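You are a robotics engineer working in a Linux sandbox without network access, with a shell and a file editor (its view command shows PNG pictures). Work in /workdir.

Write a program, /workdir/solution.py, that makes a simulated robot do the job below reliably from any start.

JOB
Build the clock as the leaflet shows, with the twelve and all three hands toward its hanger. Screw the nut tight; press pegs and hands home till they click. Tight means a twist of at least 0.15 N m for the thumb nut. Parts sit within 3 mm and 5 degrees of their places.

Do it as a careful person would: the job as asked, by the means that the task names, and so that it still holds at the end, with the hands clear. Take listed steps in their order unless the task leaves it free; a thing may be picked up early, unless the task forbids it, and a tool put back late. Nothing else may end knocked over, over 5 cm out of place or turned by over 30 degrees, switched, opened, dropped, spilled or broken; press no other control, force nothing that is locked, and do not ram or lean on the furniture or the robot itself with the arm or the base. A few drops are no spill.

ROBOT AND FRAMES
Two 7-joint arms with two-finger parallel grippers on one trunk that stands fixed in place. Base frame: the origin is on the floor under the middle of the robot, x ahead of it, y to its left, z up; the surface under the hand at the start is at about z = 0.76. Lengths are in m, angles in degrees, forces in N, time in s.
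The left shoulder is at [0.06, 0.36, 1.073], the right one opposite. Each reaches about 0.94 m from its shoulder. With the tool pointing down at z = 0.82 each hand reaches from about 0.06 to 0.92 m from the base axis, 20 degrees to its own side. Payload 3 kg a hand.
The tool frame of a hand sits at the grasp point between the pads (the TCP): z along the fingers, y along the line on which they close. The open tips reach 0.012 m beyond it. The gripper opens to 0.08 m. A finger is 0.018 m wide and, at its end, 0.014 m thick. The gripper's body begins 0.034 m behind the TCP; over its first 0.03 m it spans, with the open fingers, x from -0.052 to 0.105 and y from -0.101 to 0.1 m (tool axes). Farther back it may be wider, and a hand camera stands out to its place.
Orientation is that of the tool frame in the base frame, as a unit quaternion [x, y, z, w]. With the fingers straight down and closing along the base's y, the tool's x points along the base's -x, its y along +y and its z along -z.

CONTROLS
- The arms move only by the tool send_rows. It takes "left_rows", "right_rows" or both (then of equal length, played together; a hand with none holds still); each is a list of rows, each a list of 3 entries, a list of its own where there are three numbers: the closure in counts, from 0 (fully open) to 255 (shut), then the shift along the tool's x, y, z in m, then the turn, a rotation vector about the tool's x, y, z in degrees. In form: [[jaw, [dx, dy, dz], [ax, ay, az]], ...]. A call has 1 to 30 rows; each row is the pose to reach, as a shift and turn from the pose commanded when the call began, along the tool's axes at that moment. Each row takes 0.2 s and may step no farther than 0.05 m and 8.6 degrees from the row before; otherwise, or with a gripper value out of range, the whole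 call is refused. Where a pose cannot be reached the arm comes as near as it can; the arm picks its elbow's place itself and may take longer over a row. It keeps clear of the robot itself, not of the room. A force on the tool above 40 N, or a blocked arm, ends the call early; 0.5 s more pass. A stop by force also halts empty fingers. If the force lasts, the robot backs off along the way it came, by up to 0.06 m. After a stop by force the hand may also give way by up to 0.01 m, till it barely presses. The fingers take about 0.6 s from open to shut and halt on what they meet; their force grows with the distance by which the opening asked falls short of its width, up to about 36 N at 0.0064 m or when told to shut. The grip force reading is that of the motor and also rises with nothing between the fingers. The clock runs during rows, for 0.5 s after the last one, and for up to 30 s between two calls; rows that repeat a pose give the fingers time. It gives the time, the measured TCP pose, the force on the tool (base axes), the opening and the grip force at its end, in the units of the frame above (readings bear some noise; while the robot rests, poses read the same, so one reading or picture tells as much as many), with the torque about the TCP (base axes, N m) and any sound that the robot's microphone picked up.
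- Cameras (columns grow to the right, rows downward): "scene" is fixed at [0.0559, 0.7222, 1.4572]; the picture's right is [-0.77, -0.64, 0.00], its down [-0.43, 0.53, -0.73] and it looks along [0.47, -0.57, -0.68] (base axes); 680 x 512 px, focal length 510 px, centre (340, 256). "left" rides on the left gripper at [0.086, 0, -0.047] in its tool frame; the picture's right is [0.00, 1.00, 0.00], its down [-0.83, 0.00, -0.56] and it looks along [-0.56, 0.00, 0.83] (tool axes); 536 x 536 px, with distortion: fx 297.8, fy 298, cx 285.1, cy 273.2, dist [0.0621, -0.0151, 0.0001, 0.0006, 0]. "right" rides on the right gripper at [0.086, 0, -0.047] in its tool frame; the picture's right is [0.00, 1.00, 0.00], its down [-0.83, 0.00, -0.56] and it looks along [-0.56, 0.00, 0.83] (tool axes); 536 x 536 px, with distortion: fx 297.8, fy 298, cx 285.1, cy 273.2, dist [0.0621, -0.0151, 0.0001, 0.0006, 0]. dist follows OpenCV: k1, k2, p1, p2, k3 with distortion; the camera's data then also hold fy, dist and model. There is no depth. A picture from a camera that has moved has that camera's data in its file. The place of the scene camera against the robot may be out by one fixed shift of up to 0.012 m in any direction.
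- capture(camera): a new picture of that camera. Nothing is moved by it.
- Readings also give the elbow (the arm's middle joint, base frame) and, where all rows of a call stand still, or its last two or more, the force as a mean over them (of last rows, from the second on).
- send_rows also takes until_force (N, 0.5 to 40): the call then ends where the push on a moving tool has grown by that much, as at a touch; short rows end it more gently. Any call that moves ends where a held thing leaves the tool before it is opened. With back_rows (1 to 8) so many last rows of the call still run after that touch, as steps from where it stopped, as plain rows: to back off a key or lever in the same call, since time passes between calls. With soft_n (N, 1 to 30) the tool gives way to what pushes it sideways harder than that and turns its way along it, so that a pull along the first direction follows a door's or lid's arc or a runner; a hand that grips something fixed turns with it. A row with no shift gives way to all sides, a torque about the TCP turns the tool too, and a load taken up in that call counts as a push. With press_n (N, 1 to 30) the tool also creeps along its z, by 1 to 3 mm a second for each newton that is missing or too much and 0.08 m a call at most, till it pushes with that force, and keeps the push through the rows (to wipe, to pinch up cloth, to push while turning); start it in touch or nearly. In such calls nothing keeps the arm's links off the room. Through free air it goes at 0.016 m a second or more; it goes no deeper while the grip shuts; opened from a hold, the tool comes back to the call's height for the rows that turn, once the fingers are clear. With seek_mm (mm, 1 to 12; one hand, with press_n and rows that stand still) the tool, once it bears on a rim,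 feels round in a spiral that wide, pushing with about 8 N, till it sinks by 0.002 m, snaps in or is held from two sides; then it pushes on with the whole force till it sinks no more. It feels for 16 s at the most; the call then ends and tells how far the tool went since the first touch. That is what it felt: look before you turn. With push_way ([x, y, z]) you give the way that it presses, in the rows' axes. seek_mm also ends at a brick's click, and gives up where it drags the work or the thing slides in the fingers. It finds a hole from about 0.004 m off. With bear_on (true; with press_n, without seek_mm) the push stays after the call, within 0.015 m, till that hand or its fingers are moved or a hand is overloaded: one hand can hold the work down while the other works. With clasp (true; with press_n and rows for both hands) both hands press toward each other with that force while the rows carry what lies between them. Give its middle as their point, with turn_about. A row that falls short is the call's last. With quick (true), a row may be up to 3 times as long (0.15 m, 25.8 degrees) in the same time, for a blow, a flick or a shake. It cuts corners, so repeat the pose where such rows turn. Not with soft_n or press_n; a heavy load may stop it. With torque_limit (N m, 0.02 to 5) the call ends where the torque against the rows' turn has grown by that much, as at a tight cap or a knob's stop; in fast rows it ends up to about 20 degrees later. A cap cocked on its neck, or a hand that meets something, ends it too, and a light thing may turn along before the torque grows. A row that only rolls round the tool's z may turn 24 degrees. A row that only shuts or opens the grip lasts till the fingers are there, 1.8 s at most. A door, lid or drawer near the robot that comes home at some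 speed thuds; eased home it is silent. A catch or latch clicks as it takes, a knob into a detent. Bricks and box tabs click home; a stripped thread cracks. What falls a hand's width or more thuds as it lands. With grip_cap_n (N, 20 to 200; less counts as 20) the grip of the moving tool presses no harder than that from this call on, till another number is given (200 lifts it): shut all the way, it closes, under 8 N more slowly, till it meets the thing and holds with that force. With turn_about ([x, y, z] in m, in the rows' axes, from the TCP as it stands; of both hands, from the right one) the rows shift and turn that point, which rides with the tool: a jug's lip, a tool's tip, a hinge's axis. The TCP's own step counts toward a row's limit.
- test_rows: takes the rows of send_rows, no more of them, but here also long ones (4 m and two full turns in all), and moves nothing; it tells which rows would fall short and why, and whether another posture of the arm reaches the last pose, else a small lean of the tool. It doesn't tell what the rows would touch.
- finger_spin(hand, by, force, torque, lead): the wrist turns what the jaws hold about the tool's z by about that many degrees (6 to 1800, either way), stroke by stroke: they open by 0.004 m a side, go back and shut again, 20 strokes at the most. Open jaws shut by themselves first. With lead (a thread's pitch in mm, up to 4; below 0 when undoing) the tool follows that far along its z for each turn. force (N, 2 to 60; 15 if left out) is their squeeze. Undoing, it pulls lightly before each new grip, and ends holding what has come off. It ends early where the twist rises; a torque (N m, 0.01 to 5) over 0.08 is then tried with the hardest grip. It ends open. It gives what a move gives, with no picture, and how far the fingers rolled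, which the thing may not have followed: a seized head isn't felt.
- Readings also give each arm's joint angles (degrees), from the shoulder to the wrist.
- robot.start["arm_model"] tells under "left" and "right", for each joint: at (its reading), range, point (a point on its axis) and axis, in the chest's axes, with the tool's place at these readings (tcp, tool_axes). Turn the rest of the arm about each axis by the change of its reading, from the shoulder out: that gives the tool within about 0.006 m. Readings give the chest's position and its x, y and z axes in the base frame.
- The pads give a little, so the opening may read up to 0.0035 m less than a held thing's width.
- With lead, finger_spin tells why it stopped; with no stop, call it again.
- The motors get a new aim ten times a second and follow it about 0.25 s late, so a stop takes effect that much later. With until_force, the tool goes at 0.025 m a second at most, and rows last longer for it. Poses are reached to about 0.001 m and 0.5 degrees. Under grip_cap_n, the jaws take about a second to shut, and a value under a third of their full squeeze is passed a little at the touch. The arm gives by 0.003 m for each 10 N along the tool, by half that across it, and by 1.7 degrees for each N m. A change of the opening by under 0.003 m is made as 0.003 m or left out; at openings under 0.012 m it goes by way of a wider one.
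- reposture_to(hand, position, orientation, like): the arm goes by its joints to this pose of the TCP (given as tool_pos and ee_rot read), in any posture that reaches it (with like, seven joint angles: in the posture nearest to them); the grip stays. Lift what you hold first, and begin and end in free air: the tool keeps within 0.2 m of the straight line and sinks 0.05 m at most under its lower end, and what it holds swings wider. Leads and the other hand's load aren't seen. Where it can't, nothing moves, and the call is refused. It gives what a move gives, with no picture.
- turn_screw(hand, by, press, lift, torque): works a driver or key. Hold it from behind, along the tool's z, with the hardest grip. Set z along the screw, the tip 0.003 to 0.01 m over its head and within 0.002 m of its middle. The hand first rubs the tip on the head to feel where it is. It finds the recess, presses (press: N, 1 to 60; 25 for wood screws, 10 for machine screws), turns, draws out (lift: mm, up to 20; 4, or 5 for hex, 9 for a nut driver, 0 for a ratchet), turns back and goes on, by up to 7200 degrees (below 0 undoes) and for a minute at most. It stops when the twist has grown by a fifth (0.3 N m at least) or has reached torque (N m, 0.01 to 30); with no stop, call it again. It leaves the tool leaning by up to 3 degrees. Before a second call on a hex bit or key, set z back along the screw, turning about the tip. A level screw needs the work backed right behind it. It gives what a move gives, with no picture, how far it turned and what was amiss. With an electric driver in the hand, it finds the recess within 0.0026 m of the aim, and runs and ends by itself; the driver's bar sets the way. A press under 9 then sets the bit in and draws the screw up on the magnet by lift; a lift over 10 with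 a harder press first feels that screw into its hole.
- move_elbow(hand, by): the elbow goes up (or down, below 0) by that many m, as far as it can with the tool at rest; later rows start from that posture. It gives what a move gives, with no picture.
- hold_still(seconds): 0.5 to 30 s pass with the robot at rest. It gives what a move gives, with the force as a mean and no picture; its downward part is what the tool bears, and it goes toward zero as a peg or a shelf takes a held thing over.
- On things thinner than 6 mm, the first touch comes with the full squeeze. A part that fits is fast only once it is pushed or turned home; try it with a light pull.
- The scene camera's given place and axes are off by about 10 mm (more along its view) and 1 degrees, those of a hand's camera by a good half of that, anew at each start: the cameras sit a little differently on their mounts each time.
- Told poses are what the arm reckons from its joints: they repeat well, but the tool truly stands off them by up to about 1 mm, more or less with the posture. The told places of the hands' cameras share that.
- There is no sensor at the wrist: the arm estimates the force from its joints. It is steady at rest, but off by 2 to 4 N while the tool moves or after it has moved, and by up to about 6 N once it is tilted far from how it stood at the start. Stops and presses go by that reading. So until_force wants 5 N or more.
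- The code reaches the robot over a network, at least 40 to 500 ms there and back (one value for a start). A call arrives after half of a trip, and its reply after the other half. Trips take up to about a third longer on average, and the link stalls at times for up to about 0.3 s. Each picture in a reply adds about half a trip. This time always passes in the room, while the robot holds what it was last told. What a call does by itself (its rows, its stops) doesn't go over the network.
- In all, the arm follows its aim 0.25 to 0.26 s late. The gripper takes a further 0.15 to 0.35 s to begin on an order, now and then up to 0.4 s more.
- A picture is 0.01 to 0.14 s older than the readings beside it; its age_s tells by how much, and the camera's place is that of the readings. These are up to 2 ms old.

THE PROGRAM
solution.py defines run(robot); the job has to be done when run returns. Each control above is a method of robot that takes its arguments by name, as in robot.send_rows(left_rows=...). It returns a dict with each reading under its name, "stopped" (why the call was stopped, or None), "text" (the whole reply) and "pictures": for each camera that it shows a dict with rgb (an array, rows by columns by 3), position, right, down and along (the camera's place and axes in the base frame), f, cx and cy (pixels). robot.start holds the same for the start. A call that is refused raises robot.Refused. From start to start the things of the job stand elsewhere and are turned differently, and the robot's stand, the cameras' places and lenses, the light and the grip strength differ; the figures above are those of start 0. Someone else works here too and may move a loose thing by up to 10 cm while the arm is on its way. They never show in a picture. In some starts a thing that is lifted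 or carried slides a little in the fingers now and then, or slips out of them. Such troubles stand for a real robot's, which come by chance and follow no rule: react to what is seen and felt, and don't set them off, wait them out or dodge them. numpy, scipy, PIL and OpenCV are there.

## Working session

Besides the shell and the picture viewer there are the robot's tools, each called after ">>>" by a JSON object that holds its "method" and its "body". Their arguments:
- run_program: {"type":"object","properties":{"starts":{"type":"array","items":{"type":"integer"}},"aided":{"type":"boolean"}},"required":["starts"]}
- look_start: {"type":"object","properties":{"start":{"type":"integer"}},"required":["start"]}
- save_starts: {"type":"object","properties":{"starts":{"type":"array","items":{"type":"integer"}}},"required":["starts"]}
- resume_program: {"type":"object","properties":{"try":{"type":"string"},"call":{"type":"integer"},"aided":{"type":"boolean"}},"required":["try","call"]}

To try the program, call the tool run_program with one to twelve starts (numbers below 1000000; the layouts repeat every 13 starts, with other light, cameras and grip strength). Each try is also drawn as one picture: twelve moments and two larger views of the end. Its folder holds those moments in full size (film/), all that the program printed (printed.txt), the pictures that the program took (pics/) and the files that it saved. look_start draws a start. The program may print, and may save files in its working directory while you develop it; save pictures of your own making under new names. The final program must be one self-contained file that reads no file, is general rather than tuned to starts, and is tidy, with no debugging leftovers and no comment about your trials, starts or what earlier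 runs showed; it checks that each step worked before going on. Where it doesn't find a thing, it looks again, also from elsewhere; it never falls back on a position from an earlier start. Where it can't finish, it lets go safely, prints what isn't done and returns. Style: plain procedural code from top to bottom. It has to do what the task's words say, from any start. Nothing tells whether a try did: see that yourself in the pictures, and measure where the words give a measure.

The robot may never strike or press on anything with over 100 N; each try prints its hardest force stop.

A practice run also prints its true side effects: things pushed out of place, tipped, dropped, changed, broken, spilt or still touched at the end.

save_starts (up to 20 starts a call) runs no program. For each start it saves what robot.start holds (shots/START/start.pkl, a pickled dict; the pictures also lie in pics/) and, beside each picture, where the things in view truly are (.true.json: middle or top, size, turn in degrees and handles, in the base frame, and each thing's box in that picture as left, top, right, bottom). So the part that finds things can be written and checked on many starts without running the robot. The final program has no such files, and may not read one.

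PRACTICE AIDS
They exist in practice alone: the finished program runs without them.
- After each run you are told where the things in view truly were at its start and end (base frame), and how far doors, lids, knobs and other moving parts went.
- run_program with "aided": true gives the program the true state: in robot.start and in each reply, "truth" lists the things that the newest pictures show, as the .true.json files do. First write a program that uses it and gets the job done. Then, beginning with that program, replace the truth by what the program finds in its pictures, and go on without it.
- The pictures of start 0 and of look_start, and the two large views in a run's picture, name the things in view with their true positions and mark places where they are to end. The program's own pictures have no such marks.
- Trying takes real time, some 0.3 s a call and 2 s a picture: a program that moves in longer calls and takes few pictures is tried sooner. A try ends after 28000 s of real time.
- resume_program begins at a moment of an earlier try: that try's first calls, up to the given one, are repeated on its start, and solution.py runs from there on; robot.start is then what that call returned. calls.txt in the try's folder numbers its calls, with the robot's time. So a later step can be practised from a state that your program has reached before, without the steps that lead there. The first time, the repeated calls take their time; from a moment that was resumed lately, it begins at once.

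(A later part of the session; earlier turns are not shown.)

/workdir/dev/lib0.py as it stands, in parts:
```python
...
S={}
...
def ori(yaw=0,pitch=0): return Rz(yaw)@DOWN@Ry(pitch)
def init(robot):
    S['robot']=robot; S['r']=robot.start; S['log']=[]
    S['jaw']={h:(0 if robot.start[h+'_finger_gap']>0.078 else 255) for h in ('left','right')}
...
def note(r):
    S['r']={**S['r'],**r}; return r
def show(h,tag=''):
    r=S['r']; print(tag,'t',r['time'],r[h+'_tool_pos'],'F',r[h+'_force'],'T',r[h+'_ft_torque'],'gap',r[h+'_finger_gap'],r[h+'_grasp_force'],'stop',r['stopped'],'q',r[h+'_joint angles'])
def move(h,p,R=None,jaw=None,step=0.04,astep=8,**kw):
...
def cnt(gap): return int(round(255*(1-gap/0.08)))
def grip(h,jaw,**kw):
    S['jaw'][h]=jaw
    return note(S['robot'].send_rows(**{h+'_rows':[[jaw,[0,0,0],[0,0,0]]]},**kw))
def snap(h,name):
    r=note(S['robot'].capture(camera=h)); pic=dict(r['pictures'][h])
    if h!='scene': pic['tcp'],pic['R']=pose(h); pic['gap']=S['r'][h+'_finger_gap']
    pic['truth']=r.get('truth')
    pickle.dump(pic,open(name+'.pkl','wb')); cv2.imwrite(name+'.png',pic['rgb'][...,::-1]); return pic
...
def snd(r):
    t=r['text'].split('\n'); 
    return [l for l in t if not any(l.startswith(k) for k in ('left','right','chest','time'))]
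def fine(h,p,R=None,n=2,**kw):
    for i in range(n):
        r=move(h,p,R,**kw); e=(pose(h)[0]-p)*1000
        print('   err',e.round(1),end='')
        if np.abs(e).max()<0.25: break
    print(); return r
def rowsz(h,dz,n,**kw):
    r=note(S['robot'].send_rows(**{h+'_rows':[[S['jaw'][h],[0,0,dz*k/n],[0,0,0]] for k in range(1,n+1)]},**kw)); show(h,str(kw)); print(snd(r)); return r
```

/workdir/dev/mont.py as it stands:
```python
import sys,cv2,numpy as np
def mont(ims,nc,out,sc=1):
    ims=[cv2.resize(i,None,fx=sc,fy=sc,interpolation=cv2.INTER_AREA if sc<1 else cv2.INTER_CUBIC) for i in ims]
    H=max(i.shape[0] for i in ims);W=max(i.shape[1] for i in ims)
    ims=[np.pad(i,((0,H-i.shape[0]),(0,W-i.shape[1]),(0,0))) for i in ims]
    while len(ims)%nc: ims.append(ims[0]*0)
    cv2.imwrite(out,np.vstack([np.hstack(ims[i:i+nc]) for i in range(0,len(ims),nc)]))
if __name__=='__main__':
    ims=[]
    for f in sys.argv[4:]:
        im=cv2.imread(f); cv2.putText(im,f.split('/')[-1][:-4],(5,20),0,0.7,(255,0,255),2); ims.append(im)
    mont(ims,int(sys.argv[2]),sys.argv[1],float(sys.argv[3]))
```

View /workdir/start0/pics/000_scene.png

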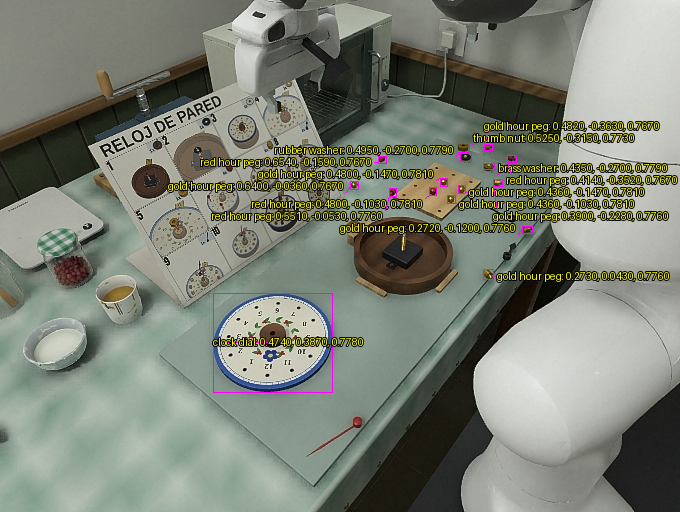

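```bash
cd /workdir; python dev/mont.py /tmp/a.png 2 1.3 runs/010_start0/n.png runs/010_start0/n0.png; ls runs/004_start1 runs/002_start0 runs/003_start0 runs/005_start0; python dev/mont.py /tmp/b.png 3 1 runs/004_start1/L.png runs/004_start1/R.png runs/004_start1/R2.png runs/004_start7/L.png runs/004_start7/R.png runs/004_start7/R2.png
```

```text
runs/002_start0:
calls.txt
case_1.pkl
case_1.png
case_top.pkl
case_top.png
dial_1.pkl
dial_1.png
dial_top.pkl
dial_top.png
film
film.png
leaf.pkl
leaf.png
pics
printed.txt
r_hands.pkl
r_hands.png
r_top.pkl
r_top.png
r_tray.pkl
r_tray.png
r_wash.pkl
r_wash.png
sec.pkl
sec.png
solution.py

runs/003_start0:
calls.txt
film
film.png
left_fing0.pkl
left_fing0.png
left_fing20.pkl
left_fing20.png
left_fing40.pkl
left_fing40.png
left_fing60.pkl
left_fing60.png
left_tray0.pkl
left_tray0.png
left_tray1.pkl
left_tray1.png
left_tray2.pkl
left_tray2.png
left_tray3.pkl
left_tray3.png
left_tray4.pkl
left_tray4.png
left_tray5.pkl
left_tray5.png
left_tray6.pkl
left_tray6.png
left_tray7.pkl
left_tray7.png
left_tray8.pkl
left_tray8.png
left_tray9.pkl
left_tray9.png
other0.pkl
other0.png
other1.pkl
other1.png
other2.pkl
other2.png
other3.pkl
other3.png
other4.pkl
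other4.png
pics
printed.txt
right_fing0.pkl
right_fing0.png
right_fing20.pkl
right_fing20.png
right_fing40.pkl
right_fing40.png
right_fing60.pkl
right_fing60.png
right_tray0.pkl
right_tray0.png
right_tray1.pkl
right_tray1.png
right_tray2.pkl
right_tray2.png
right_tray3.pkl
right_tray3.png
right_tray4.pkl
right_tray4.png
right_tray5.pkl
right_tray5.png
right_tray6.pkl
right_tray6.png
right_tray7.pkl
right_tray7.png
right_tray8.pkl
right_tray8.png
right_tray9.pkl
right_tray9.png
shaft0.pkl
shaft0.png
shaft1.pkl
shaft1.png
shaft2.pkl
shaft2.png
shaft3.pkl
shaft3.png
solution.py

runs/004_start1:
L.pkl
L.png
R.pkl
R.png
R2.pkl
R2.png
calls.txt
film
film.png
pics
printed.txt
solution.py

runs/005_start0:
calls.txt
d0.pkl
d0.png
d1.pkl
d1.png
d2.pkl
d2.png
d3.pkl
d3.png
d5.pkl
d5.png
film
film.png
pics
printed.txt
solution.py
w0.pkl
w0.png
w1.pkl
w1.png
w2.pkl
w2.png
w3.pkl
w3.png
w4.pkl
w4.png
w6.pkl
w6.png
```

View /tmp/a.png

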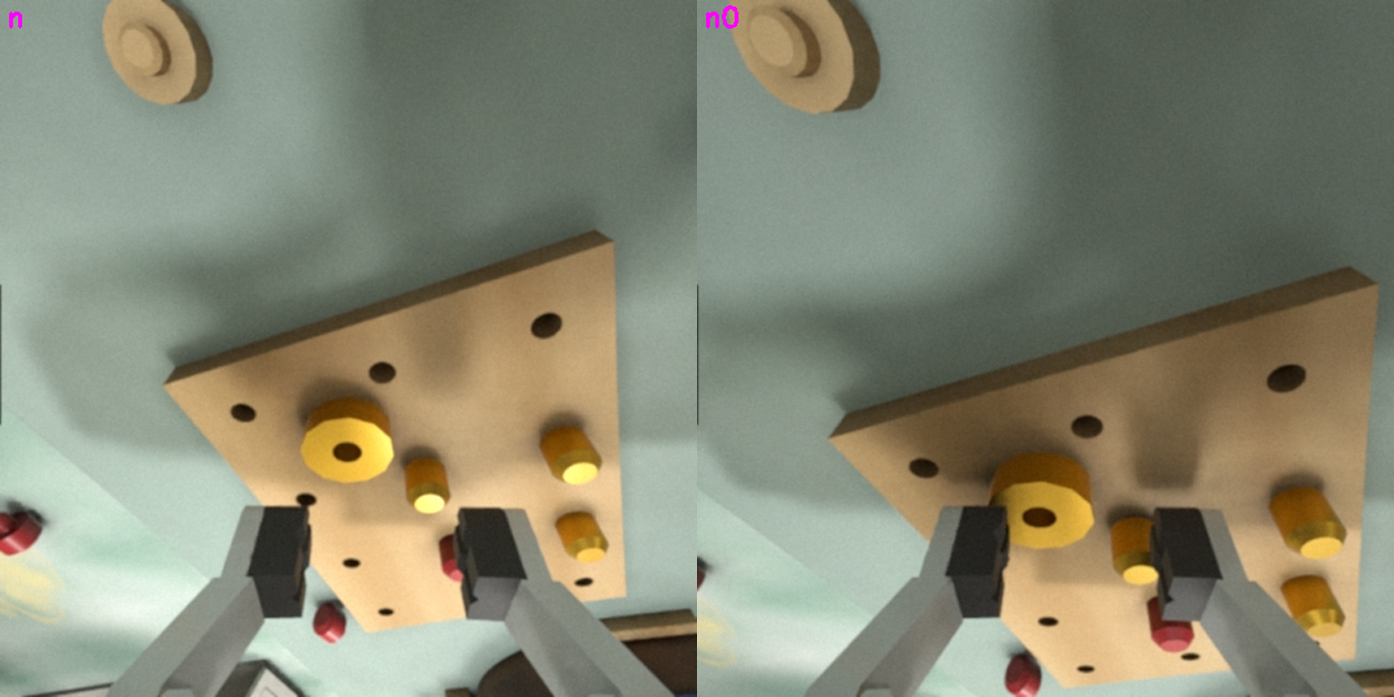

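View /tmp/b.png

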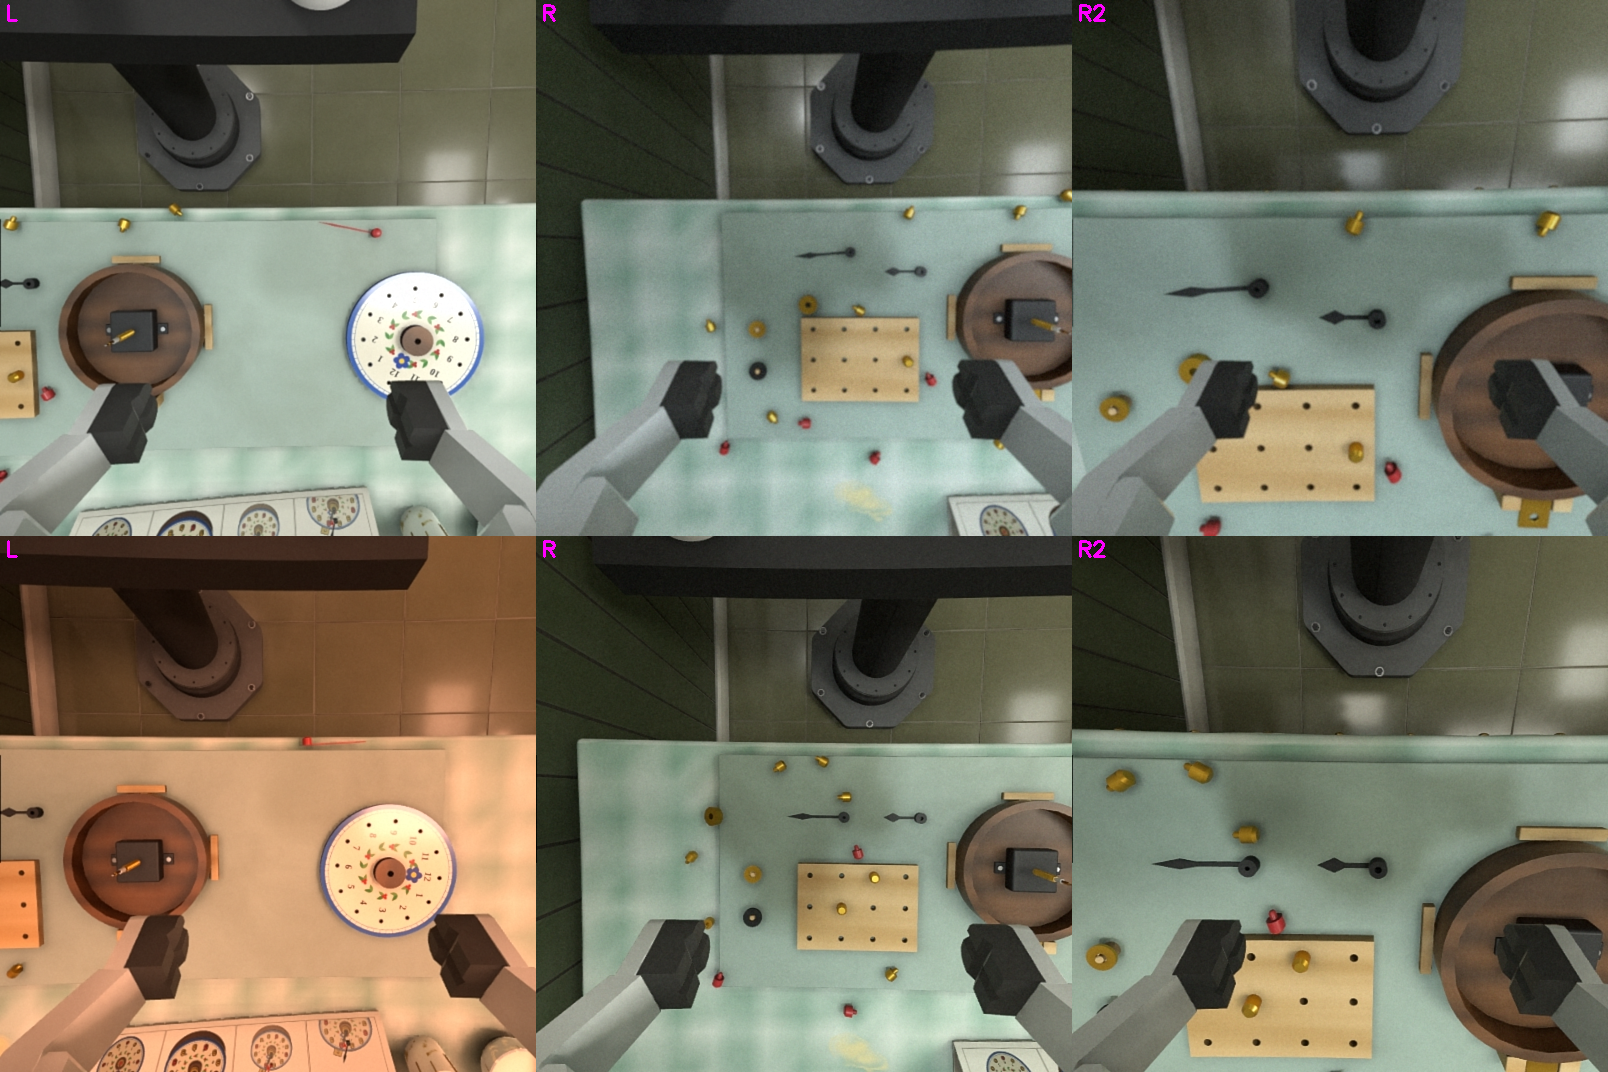

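```bash
cd /workdir; cat > dev/e9.py <<'EOF'
def tr(*names,cam='right'):
    r=note(S['robot'].capture(camera=cam)); o=[(t['name'],t['centre'],t['yaw'],t['tilt']) for t in r['truth'] if any(n in t['name'] for n in names)]; print(o); return o
def run(robot):
    init(robot); S['jaw']={'left':cnt(.06),'right':cnt(.04)}
    SH=np.array([0.420,0.100,0])
    h='right'
    move(h,[0.488,-0.169,0.9],ori(70,0),jaw=cnt(.036))
    N=np.array(tr('nut')[0][1]); N[2]=0
    move(h,N+[0,0,0.82],ori(0,0)); fine(h,N+[0,0,0.7935],ori(0,0))
    grip(h,255); show(h,'grip')
    move(h,N+[0,0,0.88]); show(h)
    move(h,SH+[0,0,0.88],ori(0,0)); show(h); fine(h,SH+[0,0,0.870],ori(0,0)); snap(h,'n2')
    rowsz(h,0.036,10,until_force=6); tr('nut'); snap(h,'n3')
    for i in range(3):
        r=note(robot.finger_spin(hand=h,by=360,lead=1.0,torque=0.2)); show(h,'spin'); print(snd(r)); tr('nut','dial')
    snap(h,'n4')
EOF
cat dev/lib0.py dev/e9.py > solution.py
```

```text
(no output)
```

>>> {"method": "resume_program", "body": {"try": "009_start0", "call": 64, "aided": true}}

```text
start 0: the program ran to its end; ended at 193 s after 21 calls; force stops 0; side effects: clock peg11 on the floor; picture: runs/011_start0/film.png
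truly, at the start (base frame, m): rubber washer middle [0.495, -0.27, 0.779], turned -90.0 degrees; clock dial middle [0.474, 0.387, 0.778], turned 38.0 degrees; brass washer middle [0.435, -0.27, 0.779], turned -90.0 degrees; thumb nut middle [0.525, -0.315, 0.773], turned -42.0 degrees; gold hour peg middle [0.273, 0.043, 0.776], turned 66.0 degrees; gold hour peg middle [0.64, -0.036, 0.767], turned 102.0 degrees; red hour peg middle [0.48, -0.103, 0.781], turned -90.0 degrees; gold hour peg middle [0.436, -0.147, 0.781], turned -90.0 degrees; gold hour peg middle [0.482, -0.363, 0.767], turned 45.0 degrees; red hour peg middle [0.414, -0.352, 0.767], turned 88.0 degrees; gold hour peg middle [0.48, -0.147, 0.781], turned -90.0 degrees; gold hour peg middle [0.436, -0.103, 0.781], turned -90.0 degrees; red hour peg middle [0.654, -0.159, 0.767], turned 81.0 degrees; gold hour peg middle [0.39, -0.228, 0.776], turned 107.0 degrees; gold hour peg middle [0.272, -0.12, 0.776], turned 137.0 degrees; red hour peg middle [0.551, -0.053, 0.776], turned -2.0 degrees
truly, at the end (base frame, m): clock dial middle [0.419, 0.1, 0.807], turned -119.0 degrees; brass washer middle [0.419, 0.1, 0.817], turned 141.0 degrees; thumb nut middle [0.42, 0.099, 0.822], turned 35.0 degrees; gold hour peg middle [0.274, 0.046, 0.776], turned 67.0 degrees; gold hour peg middle [0.64, -0.036, 0.767], turned 102.0 degrees; gold hour peg middle [0.436, -0.147, 0.781], turned -90.0 degrees; gold hour peg middle [0.436, -0.103, 0.781], turned -90.0 degrees; red hour peg middle [0.654, -0.159, 0.767], turned 81.0 degrees; red hour peg middle [0.555, -0.052, 0.776], turned 10.0 degrees; hour hand middle [0.272, -0.047, 0.773], turned -173.0 degrees; minute hand middle [0.347, -0.141, 0.773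], turned -99.0 degrees; second hand middle [0.29, 0.454, 0.774], turned -17.0 degrees; clock case middle [0.438, 0.1, 0.81], turned -90.0 degrees; clock work board middle [0.435, 0.1, 0.777], turned -90.0 degrees; clock leaflet middle [0.733, 0.219, 0.893], turned -92.0 degrees; paint cup middle [0.72, 0.5, 0.79], turned -90.0 degrees
[('thumb nut', [0.497, -0.174, 0.782], 35.0, 180), ('minute hand', [0.347, -0.141, 0.773], -99.0, 0)]
   err [-0.3  0.6  0.6]   err [ 0.2 -0.5 -0.6]
grip t 93.7 [0.4972, -0.1745, 0.7928] F [-0.1, -1.5, 0.1] T [0.05, 0.0, -0.09] gap 0.0259 35.6 stop None q [16.9, 20.9, 5.1, 141.0, -5.1, 18.4, 26.4]
 t 95.1 [0.4968, -0.1737, 0.8797] F [0.4, -0.9, -1.4] T [0.03, 0.02, -0.02] gap 0.0259 36.5 stop None q [15.4, 7.3, 7.5, 142.4, -1.4, 30.4, 23.9]
 t 97.5 [0.4208, 0.1002, 0.8794] F [0.2, -0.7, 0.9] T [-0.06, -0.06, -0.08] gap 0.0259 35.6 stop None q [37.0, 22.4, 15.1, 119.9, -9.5, 38.6, 58.5]
   err [-0.4  0.   0.7]   err [ 0.4  0.4 -0.7]
{'until_force': 6} t 102.8 [0.4204, 0.1007, 0.834] F [0.3, -1.2, -0.1] T [0.04, -0.07, -0.04] gap 0.0259 35.8 stop None q [38.2, 27.8, 13.5, 119.6, -11.6, 33.5, 60.0]
[]
[('thumb nut', [0.42, 0.1, 0.824], 35.0, 180), ('minute hand', [0.347, -0.141, 0.773], -99.0, 0)]
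spin t 132.1 [0.4187, 0.1006, 0.8336] F [-0.2, -0.9, 0.6] T [-0.02, -0.1, -0.05] gap 0.041 0.1 stop None q [54.3, 27.0, -2.1, 119.8, 1.5, 33.2, 51.4]
['fingers rolled: 360.0', 'strokes: 3']
[('clock dial', [0.419, 0.1, 0.807], -96.0, 0), ('thumb nut', [0.42, 0.1, 0.822], 35.0, 180), ('minute hand', [0.347, -0.141, 0.773], -99.0, 0)]
spin t 162.0 [0.4181, 0.1005, 0.8334] F [0.5, -1.0, 0.8] T [-0.06, -0.16, -0.24] gap 0.041 0.1 stop None q [55.6, 27.0, -3.4, 120.0, 2.9, 33.2, 50.8]
['fingers rolled: 360.0', 'strokes: 3']
[('clock dial', [0.419, 0.101, 0.807], -98.0, 0), ('thumb nut', [0.42, 0.1, 0.822], 35.0, 180), ('minute hand', [0.347, -0.141, 0.773], -99.0, 0)]
spin t 191.7 [0.4185, 0.0995, 0.8335] F [-0.1, -0.7, 0.8] T [0.02, -0.1, 0.0] gap 0.041 0.1 stop None q [54.9, 26.9, -2.7, 120.3, 2.0, 32.7, 51.6]
['fingers rolled: 360.0', 'strokes: 3']
[('clock dial', [0.419, 0.1, 0.807], -119.0, 0), ('thumb nut', [0.42, 0.099, 0.822], 35.0, 180), ('minute hand', [0.347, -0.141, 0.773], -99.0, 0)]
```

```bash
cd /workdir; python dev/mont.py /tmp/a.png 3 1 runs/011_start0/n2.png runs/011_start0/n3.png runs/011_start0/n4.png; cat dev/e4.py; cat dev/e5.py
```

```text
def run(robot):
    init(robot)
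    SH=np.array([0.420,0.100,0])
    move('left',[0.45,0.42,1.0],ori(0,0))
    h='right'
    # rubber washer
    move(h,[0.495,-0.27,0.86],ori(0,0),jaw=cnt(0.04)); fine(h,[0.495,-0.27,0.81],ori(0,0)); snap(h,'w0')
    fine(h,[0.495,-0.27,0.7865],ori(0,0)); snap(h,'w1')
    grip(h,255,grip_cap_n=20); show(h,'grip'); grip(h,255); show(h,'grip2')
    move(h,[0.495,-0.27,0.89]); show(h); snap(h,'w2')
    move(h,SH+[0,0,0.89],ori(0,0)); fine(h,SH+[0,0,0.868],ori(0,0)); snap(h,'w3')
    rowsz(h,0.044,10,until_force=6); snap(h,'w4')
    if S['r']['stopped']:
        rowsz(h,0,3,press_n=6,seek_mm=4); snap(h,'w5')
    grip(h,cnt(0.04)); move(h,SH+[0,0,0.89]); snap(h,'w6')
    move(h,[0.45,-0.3,0.95])
    # dial
    h='left'
    D=np.array([0.474,0.387,0])
    move(h,D+[0,0,0.86],ori(60,0),jaw=cnt(0.06)); fine(h,D+[0,0,0.793],ori(60,0)); snap(h,'d0')
    grip(h,255,grip_cap_n=200); show(h,'grip'); grip(h,255)
    move(h,D+[0,0,0.89]); show(h); snap(h,'d1')
    move(h,SH+[0,0,0.89],ori(60-128,0)); fine(h,SH+[0,0,0.882],ori(60-128,0)); snap(h,'d2')
    rowsz(h,0.064,16,until_force=6); snap(h,'d3')
    if pose(h)[0][2]>0.824:
        rowsz(h,0,3,press_n=6,seek_mm=4); snap(h,'d4')
        rowsz(h,pose(h)[0][2]-0.818,10,until_force=8)
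    grip(h,cnt(0.06)); move(h,SH+[0,0,0.93]); r=snap(h,'d5')
    print([t for t in r['truth'] if 'peg' not in t['name']])
def pegs(tag):
    r=note(S['robot'].capture(camera='scene'))
    cur=[(t['name'][:4],t['centre'],t['yaw']) for t in r['truth'] if 'peg' in t['name']]
    print(tag,S['r']['time'],[c for c in cur if c not in S.get('prev',cur)],len(cur)); S['prev']=cur
def run(robot):
    init(robot)
    SH=np.array([0.420,0.100,0])
    pegs('start')
    move('left',[0.5,0.3,1.1],ori(0,0))
    h='right'
    move(h,[0.495,-0.27,0.86],ori(0,0),jaw=cnt(0.04)); fine(h,[0.495,-0.27,0.81],ori(0,0))
    fine(h,[0.495,-0.27,0.7865],ori(0,0)); pegs('down')
    grip(h,255,grip_cap_n=20); pegs('grip')
    move(h,[0.495,-0.27,0.99]); pegs('lift')
    for i in range(4): note(robot.hold_still(seconds=8)); pegs('wait')
    move(h,SH+[0,0,0.89],ori(0,0)); fine(h,SH+[0,0,0.868],ori(0,0))
    rowsz(h,0.044,10,until_force=6)
    grip(h,cnt(0.04)); move(h,SH+[0,0,0.89])
    move(h,[0.5,-0.3,1.05]); pegs('dropped')
    for i in range(4): note(robot.hold_still(seconds=8)); pegs('wait')
```

View /tmp/a.png

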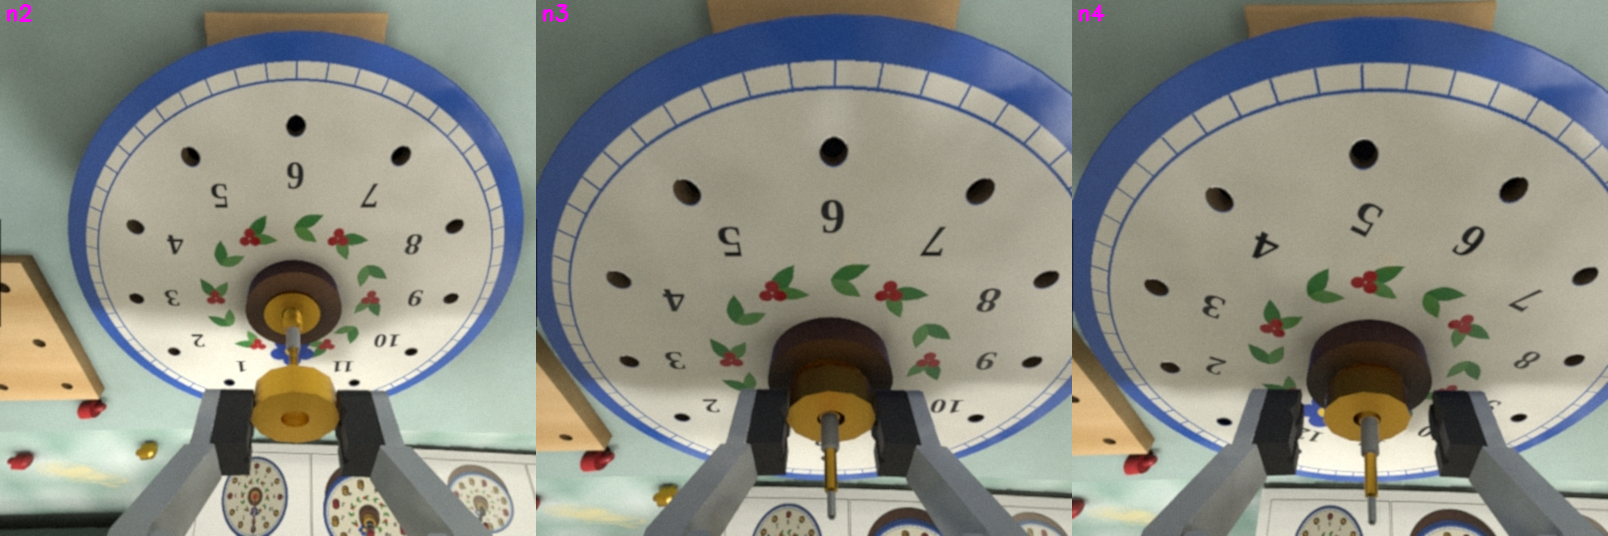

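```bash
cd /workdir; cat > dev/e10.py <<'EOF'
def tr(*names,cam='right',q=False):
    r=note(S['robot'].capture(camera=cam)); o=[(t['name'],t['centre'],t['yaw'],t['tilt']) for t in r['truth'] if any(n in t['name'] for n in names)]
    if not q: print(o)
    return o
def st(name): return [t for t in S['robot'].start['truth'] if t['name']==name][0]
def xy(p): return np.array([p[0],p[1],0.])
def chk(h,tag):
    if S['r']['stopped']: show(h,tag); raise SystemExit
def run(robot):
    init(robot)
    W=xy(st('rubber washer')['centre']); SH=W+[-0.075,0.37,0]
    D=xy(st('clock dial')['centre']); dy=st('clock dial')['yaw']; B=xy(st('brass washer')['centre']); N=xy(st('thumb nut')['centre'])
    move('left',[0.45,0.42,1.0],ori(0,0))
    h='right'
    move(h,W+[0,0,0.86],ori(0,0),jaw=cnt(0.04)); move(h,W+[0,0,0.81],ori(0,0)); move(h,W+[0,0,0.7865],ori(0,0))
    grip(h,255,grip_cap_n=200); move(h,W+[0,0,0.88]); chk(h,'a'); move(h,SH+[0,0,0.88],ori(0,0)); chk(h,'b'); move(h,SH+[0,0,0.868],ori(0,0))
    rowsz(h,0.044,10,until_force=6); grip(h,cnt(0.04)); move(h,SH+[0,0,0.89]); move(h,B+[0,0,0.9])
    h='left'
    a=(-90-dy+180)%360-180
    move(h,D+[0,0,0.86],ori(-a/2-30,0),jaw=cnt(0.06)); move(h,D+[0,0,0.793],ori(-a/2-30,0))
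    grip(h,255,grip_cap_n=200); move(h,D+[0,0,0.89]); chk(h,'c')
    move(h,SH+[0,0,0.89],ori(a/2-30,0)); chk(h,'d');move(h,SH+[0,0,0.882],ori(a/2-30,0))
    rowsz(h,0.064,16,until_force=6); grip(h,cnt(0.06)); move(h,SH+[0,0,0.93]); move('left',[0.45,0.42,1.0],ori(0,0))
    h='right'
    move(h,B+[0,0,0.81],ori(0,0)); move(h,B+[0,0,0.788],ori(0,0)); grip(h,255); move(h,B+[0,0,0.88]); chk(h,'e')
    move(h,SH+[0,0,0.88],ori(0,0)); chk(h,'f'); move(h,SH+[0,0,0.868],ori(0,0)); rowsz(h,0.038,10,until_force=6)
    grip(h,cnt(0.04)); move(h,SH+[0,0,0.89])
    move(h,N+[0,0,0.88],ori(0,0)); move(h,N+[0,0,0.81],ori(0,0)); move(h,N+[0,0,0.7835],ori(0,0))
    grip(h,255); move(h,N+[0,0,0.88]); chk(h,'g'); move(h,SH+[0,0,0.88],ori(0,0)); chk(h,'h'); move(h,SH+[0,0,0.870],ori(0,0)); snap(h,'n2')
    rowsz(h,0.036,10,until_force=6); tr('nut'); snap(h,'n3')
    for i in range(4):
        r=note(robot.finger_spin(hand=h,by=360,lead=1.0,torque=0.2)); show(h,'spin'); print(snd(r)); tr('nut','dial')
    snap(h,'n4')
EOF
cat dev/lib0.py dev/e10.py > solution.py
```

```text
(no output)
```

>>> {"method": "run_program", "body": {"starts": [13], "aided": true}}

```text
start 13: the program ran to its end; ended at 185 s after 51 calls; force stops 0; side effects: clock peg11 on the floor; picture: runs/012_start13/film.png
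truly, at the start (base frame, m): rubber washer middle [0.495, -0.27, 0.779], turned -90.0 degrees; clock dial middle [0.474, 0.387, 0.778], turned 38.0 degrees; brass washer middle [0.435, -0.27, 0.779], turned -90.0 degrees; thumb nut middle [0.525, -0.315, 0.773], turned -42.0 degrees; gold hour peg middle [0.273, 0.043, 0.776], turned 66.0 degrees; gold hour peg middle [0.64, -0.036, 0.767], turned 102.0 degrees; red hour peg middle [0.48, -0.103, 0.781], turned -90.0 degrees; gold hour peg middle [0.436, -0.147, 0.781], turned -90.0 degrees; gold hour peg middle [0.482, -0.363, 0.767], turned 45.0 degrees; red hour peg middle [0.414, -0.352, 0.767], turned 88.0 degrees; gold hour peg middle [0.48, -0.147, 0.781], turned -90.0 degrees; gold hour peg middle [0.436, -0.103, 0.781], turned -90.0 degrees; red hour peg middle [0.654, -0.159, 0.767], turned 81.0 degrees; gold hour peg middle [0.39, -0.228, 0.776], turned 107.0 degrees; gold hour peg middle [0.272, -0.12, 0.776], turned 137.0 degrees; red hour peg middle [0.551, -0.053, 0.776], turned -2.0 degrees
truly, at the end (base frame, m): rubber washer middle [0.421, 0.099, 0.796], turned -131.0 degrees; clock dial middle [0.422, 0.1, 0.807], turned -90.0 degrees; brass washer middle [0.421, 0.1, 0.817], turned -91.0 degrees; thumb nut middle [0.421, 0.099, 0.824], turned -46.0 degrees; gold hour peg middle [0.274, 0.046, 0.776], turned 67.0 degrees; gold hour peg middle [0.64, -0.036, 0.767], turned 102.0 degrees; red hour peg middle [0.48, -0.103, 0.781], turned -90.0 degrees; gold hour peg middle [0.436, -0.147, 0.781], turned -90.0 degrees; red hour peg middle [0.414, -0.352, 0.767], turned 88.0 degrees; gold hour peg middle [0.48, -0.147, 0.781], turned -90.0 degrees; gold hour peg middle [0.436, -0.103, 0.781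], turned -90.0 degrees; red hour peg middle [0.654, -0.159, 0.767], turned 81.0 degrees; gold hour peg middle [0.388, -0.224, 0.776], turned 111.0 degrees; gold hour peg middle [0.029, -0.281, 0.007], turned -46.0 degrees; red hour peg middle [0.554, -0.052, 0.776], turned 10.0 degrees; hour hand middle [0.272, -0.047, 0.773], turned -173.0 degrees
rce on the tool changed by as much as was asked; the commanded pose now lies on the row's line, as far along as the tool got q [41.3, 12.7, -5.0, 147.6, 2.7, 20.0, -60.1]
["stopped in row 16 (left hand): the force on the tool changed by as much as was asked; the commanded pose now lies on the row's line, as far along as the tool got"]
{'until_force': 6} t 52.3 [0.4201, 0.1013, 0.8364] F [0.3, -0.6, -0.9] T [0.12, 0.01, -0.28] gap 0.0227 27.1 stop stopped in row 10 (right hand): the force on the tool changed by as much as was asked; the commanded pose now lies on the row's line, as far along as the tool got q [34.2, 28.1, 17.6, 119.5, -14.9, 34.2, 62.5]
["stopped in row 10 (right hand): the force on the tool changed by as much as was asked; the commanded pose now lies on the row's line, as far along as the tool got"]
{'until_force': 6} t 68.6 [0.4206, 0.0998, 0.836] F [0.0, -0.8, 1.3] T [0.01, 0.16, 0.04] gap 0.0255 26.8 stop stopped in row 10 (right hand): the force on the tool changed by as much as was asked; the commanded pose now lies on the row's line, as far along as the tool got q [34.7, 28.0, 16.9, 119.6, -13.8, 34.2, 61.3]
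["stopped in row 10 (right hand): the force on the tool changed by as much as was asked; the commanded pose now lies on the row's line, as far along as the tool got"]
[('thumb nut', [0.42, 0.1, 0.827], -43.0, 0)]
spin t 97.4 [0.4208, 0.0999, 0.8354] F [1.0, 0.2, -0.6] T [0.07, 0.0, -0.06] gap 0.0409 0.1 stop None q [53.9, 26.9, -1.9, 119.8, 1.0, 33.3, 51.5]
['fingers rolled: 360.0', 'strokes: 3']
[('clock dial', [0.421, 0.101, 0.807], -89.0, 0), ('thumb nut', [0.421, 0.1, 0.826], -44.0, 0)]
spin t 126.5 [0.4195, 0.0994, 0.8349] F [0.8, -1.1, 0.2] T [0.3, -0.06, -0.03] gap 0.0409 0.0 stop None q [54.6, 26.8, -2.6, 120.0, 1.4, 33.3, 51.1]
['fingers rolled: 360.0', 'strokes: 3']
[('clock dial', [0.421, 0.1, 0.807], -90.0, 0), ('thumb nut', [0.42, 0.099, 0.825], -44.0, 0)]
spin t 155.4 [0.4198, 0.0994, 0.8339] F [0.5, -1.1, -0.3] T [0.1, -0.07, -0.07] gap 0.0409 0.0 stop None q [54.8, 27.0, -2.8, 119.6, 1.7, 33.9, 51.3]
['fingers rolled: 360.0', 'strokes: 3']
[('clock dial', [0.421, 0.1, 0.807], -89.0, 0), ('thumb nut', [0.421, 0.099, 0.825], -45.0, 0)]
spin t 184.3 [0.4207, 0.099, 0.8334] F [-0.1, -0.2, 0.2] T [0.13, -0.03, 0.04] gap 0.0409 0.0 stop None q [54.1, 27.2, -2.3, 119.5, 2.0, 33.9, 51.2]
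['fingers rolled: 360.0', 'strokes: 3']
[('clock dial', [0.422, 0.1, 0.807], -90.0, 0), ('thumb nut', [0.421, 0.099, 0.824], -46.0, 0)]
```

```bash
cd /workdir; tail -3 runs/012_start13/calls.txt; cat > dev/e11.py <<'EOF'
def tr(*names,cam='right',q=False):
    r=note(S['robot'].capture(camera=cam)); o=[(t['name'],t['centre'],t['yaw'],t['tilt']) for t in r['truth'] if any(n in t['name'] for n in names)]
    if not q: print(o)
    return o
def run(robot):
    init(robot); S['jaw']={'left':cnt(.06),'right':cnt(.04)}
    h='right'
    for i in range(2):
        r=note(robot.finger_spin(hand=h,by=1080,lead=0.75,torque=0.22)); show(h,'spin'); print(snd(r)); tr('nut','dial')
        if r['stopped']: break
    snap(h,'n4')
    SH=np.array([0.42,0.1,0]); move(h,SH+[0,0,0.9],ori(0,0)); snap(h,'n5')
EOF
cat dev/lib0.py dev/e11.py > solution.py
```

```text
49 184.3 s finger_spin
50 184.5 s capture
51 184.7 s capture
```

>>> {"method": "resume_program", "body": {"try": "012_start13", "call": 49, "aided": true}}

```text
start 13: the program ran to its end; ended at 258 s after 5 calls; force stops 0; side effects: clock peg11 on the floor; picture: runs/013_start13/film.png
truly, at the start (base frame, m): rubber washer middle [0.495, -0.27, 0.779], turned -90.0 degrees; clock dial middle [0.474, 0.387, 0.778], turned 38.0 degrees; brass washer middle [0.435, -0.27, 0.779], turned -90.0 degrees; thumb nut middle [0.525, -0.315, 0.773], turned -42.0 degrees; gold hour peg middle [0.273, 0.043, 0.776], turned 66.0 degrees; gold hour peg middle [0.64, -0.036, 0.767], turned 102.0 degrees; red hour peg middle [0.48, -0.103, 0.781], turned -90.0 degrees; gold hour peg middle [0.436, -0.147, 0.781], turned -90.0 degrees; gold hour peg middle [0.482, -0.363, 0.767], turned 45.0 degrees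; red hour peg middle [0.414, -0.352, 0.767], turned 88.0 degrees; gold hour peg middle [0.48, -0.147, 0.781], turned -90.0 degrees; gold hour peg middle [0.436, -0.103, 0.781], turned -90.0 degrees; red hour peg middle [0.654, -0.159, 0.767], turned 81.0 degrees; gold hour peg middle [0.39, -0.228, 0.776], turned 107.0 degrees; gold hour peg middle [0.272, -0.12, 0.776], turned 137.0 degrees; red hour peg middle [0.551, -0.053, 0.776], turned -2.0 degrees
truly, at the end (base frame, m): rubber washer middle [0.422, 0.099, 0.796], turned -131.0 degrees; clock dial middle [0.423, 0.1, 0.807], turned -90.0 degrees; thumb nut middle [0.423, 0.1, 0.822], turned -64.0 degrees; gold hour peg middle [0.274, 0.046, 0.776], turned 67.0 degrees; gold hour peg middle [0.64, -0.036, 0.767], turned 102.0 degrees; red hour peg middle [0.48, -0.103, 0.781], turned -90.0 degrees; gold hour peg middle [0.436, -0.147, 0.781], turned -90.0 degrees; red hour peg middle [0.414, -0.352, 0.767], turned 88.0 degrees; gold hour peg middle [0.48, -0.147, 0.781], turned -90.0 degrees; gold hour peg middle [0.436, -0.103, 0.781], turned -90.0 degrees; red hour peg middle [0.654, -0.159, 0.767], turned 81.0 degrees; gold hour peg middle [0.388, -0.224, 0.776], turned 111.0 degrees; gold hour peg middle [0.029, -0.281, 0.007], turned -46.0 degrees; red hour peg middle [0.554, -0.052, 0.776], turned 10.0 degrees; hour hand middle [0.272, -0.047, 0.773], turned -173.0 degrees; minute hand middle [0.347, -0.141, 0.773], turned -99.0 degrees
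spin t 255.9 [0.4219, 0.0993, 0.8333] F [0.4, -0.8, 0.2] T [0.2, 0.03, -0.05] gap 0.0403 0.0 stop the twist at the wrist rose to the torque asked for q [48.8, 27.4, 3.0, 118.9, -3.3, 34.7, 15.1]
['fingers rolled: 856.0', 'strokes: 7', 'stopped: the twist at the wrist rose to the torque asked for']
[('clock dial', [0.423, 0.1, 0.807], -90.0, 0), ('thumb nut', [0.423, 0.1, 0.822], -64.0, 0)]
```

```bash
cd /workdir; tail -3 runs/013_start13/calls.txt; cat > dev/e12.py <<'EOF'
def tr(*names,cam='right',q=False):
    r=note(S['robot'].capture(camera=cam)); o=[(t['name'],t['centre'],t['yaw'],t['tilt']) for t in r['truth'] if any(n in t['name'] for n in names) and t['centre'][2]>0.8]
    if not q: print(o)
    return o
def sh(h,tag=''):
    r=S['r']; print(tag,r['time'],r[h+'_tool_pos'],'F',r[h+'_force'],'gap',r[h+'_finger_gap'],[s[:160] for s in snd(r)])
def rz(h,dz,n,**kw):
    r=note(S['robot'].send_rows(**{h+'_rows':[[S['jaw'][h],[0,0,dz*k/n],[0,0,0]] for k in range(1,n+1)]},**kw)); sh(h,str(kw)); return r
def run(robot):
    init(robot); S['jaw']={'left':cnt(.06),'right':cnt(.028)}
    h='right'
    SH=np.array([0.423,0.1,0])
    for i,(P,Q) in enumerate([([0.48,-0.103,0],[0,-0.07,0]),([0.436,-0.103,0],[-0.035,-0.0606+0.0015,0]),([0.48,-0.147,0],[0.035+.003,-0.0606,0])]):
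        P=np.array(P); Q=SH+Q
        move(h,P+[0,0,0.87],ori(0,0),jaw=cnt(.028)); move(h,P+[0,0,0.81],ori(0,0)); move(h,P+[0,0,0.7935],ori(0,0))
        grip(h,255); sh(h,'grip'); move(h,P+[0,0,0.85]); snap(h,f'p{i}a')
        move(h,Q+[0,0,0.85],ori(0,0)); move(h,Q+[0,0,0.833],ori(0,0)); snap(h,f'p{i}b')
        rz(h,0.016,16,until_force=6); tr('peg')
        if i==0:
            rz(h,0,10,press_n=15); tr('peg')
            rz(h,0,10,press_n=28); tr('peg')
        else:
            rz(h,0,3,press_n=25,seek_mm=4); tr('peg')
        grip(h,cnt(.028)); move(h,Q+[0,0,0.87]); tr('peg','dial'); snap(h,f'p{i}c')
EOF
cat dev/lib0.py dev/e12.py > solution.py
```

```text
52 256.2 s capture
53 258.0 s send_rows
54 258.1 s capture
```

>>> {"method": "resume_program", "body": {"try": "013_start13", "call": 53, "aided": true}}

```text
start 13: the program ran to its end; ended at 325 s after 53 calls; force stops 1, the hardest at 40 N; side effects: clock peg11 on the floor; picture: runs/014_start13/film.png
truly, at the start (base frame, m): rubber washer middle [0.495, -0.27, 0.779], turned -90.0 degrees; clock dial middle [0.474, 0.387, 0.778], turned 38.0 degrees; brass washer middle [0.435, -0.27, 0.779], turned -90.0 degrees; thumb nut middle [0.525, -0.315, 0.773], turned -42.0 degrees; gold hour peg middle [0.273, 0.043, 0.776], turned 66.0 degrees; gold hour peg middle [0.64, -0.036, 0.767], turned 102.0 degrees; red hour peg middle [0.48, -0.103, 0.781], turned -90.0 degrees; gold hour peg middle [0.436, -0.147, 0.781], turned -90.0 degrees; gold hour peg middle [0.482, -0.363, 0.767], turned 45.0 degrees; red hour peg middle [0.414, -0.352, 0.767], turned 88.0 degrees; gold hour peg middle [0.48, -0.147, 0.781], turned -90.0 degrees; gold hour peg middle [0.436, -0.103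, 0.781], turned -90.0 degrees; red hour peg middle [0.654, -0.159, 0.767], turned 81.0 degrees; gold hour peg middle [0.39, -0.228, 0.776], turned 107.0 degrees; gold hour peg middle [0.272, -0.12, 0.776], turned 137.0 degrees; red hour peg middle [0.551, -0.053, 0.776], turned -2.0 degrees
truly, at the end (base frame, m): clock dial middle [0.423, 0.101, 0.807], turned -90.0 degrees; thumb nut middle [0.423, 0.1, 0.822], turned -64.0 degrees; gold hour peg middle [0.274, 0.046, 0.776], turned 67.0 degrees; red hour peg middle [0.426, 0.017, 0.813], turned 180.0 degrees; gold hour peg middle [0.436, -0.147, 0.781], turned -90.0 degrees; gold hour peg middle [0.459, 0.039, 0.808], turned -75.0 degrees; gold hour peg middle [0.387, 0.039, 0.808], turned -78.0 degrees; red hour peg middle [0.654, -0.159, 0.767], turned 81.0 degrees; gold hour peg middle [0.388, -0.224, 0.776], turned 111.0 degrees; red hour peg middle [0.554, -0.052, 0.776], turned 10.0 degrees; hour hand middle [0.272, -0.047, 0.773], turned -173.0 degrees; minute hand middle [0.347, -0.141, 0.773], turned -99.0 degrees; second hand middle [0.29, 0.454, 0.774], turned -17.0 degrees; clock case middle [0.441, 0.1, 0.81], turned -90.0 degrees; clock work board middle [0.435, 0.1, 0.777], turned -90.0 degrees; clock leaflet middle [0.733, 0.219, 0.893], turned -92.0 degrees
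truly, parts that move: drying box door turns from 0 (shut) to 110 (open) degrees: 0 at the start, 0 to 0 on the way, 0 at the end
ress_n': 28} 274.8 [0.425, 0.0308, 0.8179] F [-3.1, -6.7, 27.7] gap 0.0129 []
[('red hour peg', [0.424, 0.031, 0.815], -93.0, 2)]
[('clock dial', [0.423, 0.101, 0.807], -90.0, 0), ('red hour peg', [0.426, 0.017, 0.813], 180.0, 90)]
grip 283.1 [0.4352, -0.103, 0.7939] F [1.0, 0.1, 0.8] gap 0.0126 []
{'until_force': 6} 288.9 [0.3883, 0.0406, 0.8286] F [0.4, 0.2, 1.6] gap 0.0126 ["stopped in row 7 (right hand): the force on the tool changed by as much as was asked; the commanded pose now lies on the row's line, as far along as the tool go"]
[('gold hour peg', [0.389, 0.041, 0.815], -90.0, 0)]
{'press_n': 25, 'seek_mm': 4} 296.9 [0.3866, 0.0385, 0.8183] F [0.9, 0.1, 1.8] gap 0.0129 ['the right tool went since the first touch: [-0.0017, -0.0025, -0.0105]', 'heard: snap', 'stops so far: 1, the hardest at 40 N', 'stopped in row 3 (right hand): the force on the tool passed its limit at 40 N (the readings are from after the stop); the commanded pose is now the measured one']
[('red hour peg', [0.426, 0.017, 0.813], 180.0, 90), ('gold hour peg', [0.387, 0.039, 0.808], -78.0, 1)]
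[('clock dial', [0.423, 0.101, 0.807], -90.0, 0), ('red hour peg', [0.426, 0.017, 0.813], 180.0, 90), ('gold hour peg', [0.387, 0.038, 0.808], -78.0, 1)]
grip 304.6 [0.4796, -0.1469, 0.7937] F [0.0, -0.6, 0.3] gap 0.0126 ['stops so far: 1, the hardest at 40 N']
{'until_force': 6} 310.9 [0.4615, 0.0396, 0.8284] F [0.7, -0.6, 1.1] gap 0.0126 ['stops so far: 1, the hardest at 40 N', "stopped in row 8 (right hand): the force on the tool changed by as much as was asked; the commanded pose now lies on the row's line, as far along as the tool go"]
[('red hour peg', [0.427, 0.017, 0.813], 180.0, 90), ('gold hour peg', [0.462, 0.04, 0.815], -90.0, 0), ('gold hour peg', [0.387, 0.038, 0.808], -78.0, 1)]
{'press_n': 25, 'seek_mm': 4} 322.3 [0.458, 0.0383, 0.8179] F [0.8, 0.2, 2.5] gap 0.0126 ['the right tool went since the first touch: [-0.0037, -0.0012, -0.0105]', 'heard: snap', 'stops so far: 1, the hardest at 40 N', 'stopped in row 3 (right hand): it sank and bears again, or is held from two sides; the commanded pose is now the measured one']
[('red hour peg', [0.426, 0.017, 0.813], 180.0, 90), ('gold hour peg', [0.459, 0.039, 0.808], -75.0, 0), ('gold hour peg', [0.387, 0.039, 0.808], -78.0, 0)]
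[('clock dial', [0.423, 0.101, 0.807], -90.0, 0), ('red hour peg', [0.426, 0.017, 0.813], 180.0, 90), ('gold hour peg', [0.459, 0.039, 0.808], -75.0, 0), ('gold hour peg', [0.387, 0.039, 0.808], -78.0, 0)]
```

```bash
cd /workdir; head -8 runs/014_start13/printed.txt; cd runs/014_start13; python ../../dev/mont.py /tmp/a.png 3 1 p0a.png p0b.png p0c.png p1b.png p1c.png p2c.png
```

```text
grip 263.1 [0.4802, -0.103, 0.7924] F [1.2, 0.8, 0.2] gap 0.0129 []
{'until_force': 6} 269.1 [0.4232, 0.03, 0.8272] F [0.6, -1.2, 0.9] gap 0.0129 ["stopped in row 8 (right hand): the force on the tool changed by as much as was asked; the commanded pose now lies on the row's line, as far along as the tool go"]
[('red hour peg', [0.423, 0.03, 0.815], -115.0, 0)]
{'press_n': 15} 271.9 [0.4251, 0.0303, 0.8249] F [0.1, -3.8, 14.5] gap 0.0126 []
[('red hour peg', [0.424, 0.031, 0.815], -107.0, 6)]
{'press_n': 28} 274.8 [0.425, 0.0308, 0.8179] F [-3.1, -6.7, 27.7] gap 0.0129 []
[('red hour peg', [0.424, 0.031, 0.815], -93.0, 2)]
[('clock dial', [0.423, 0.101, 0.807], -90.0, 0), ('red hour peg', [0.426, 0.017, 0.813], 180.0, 90)]
```

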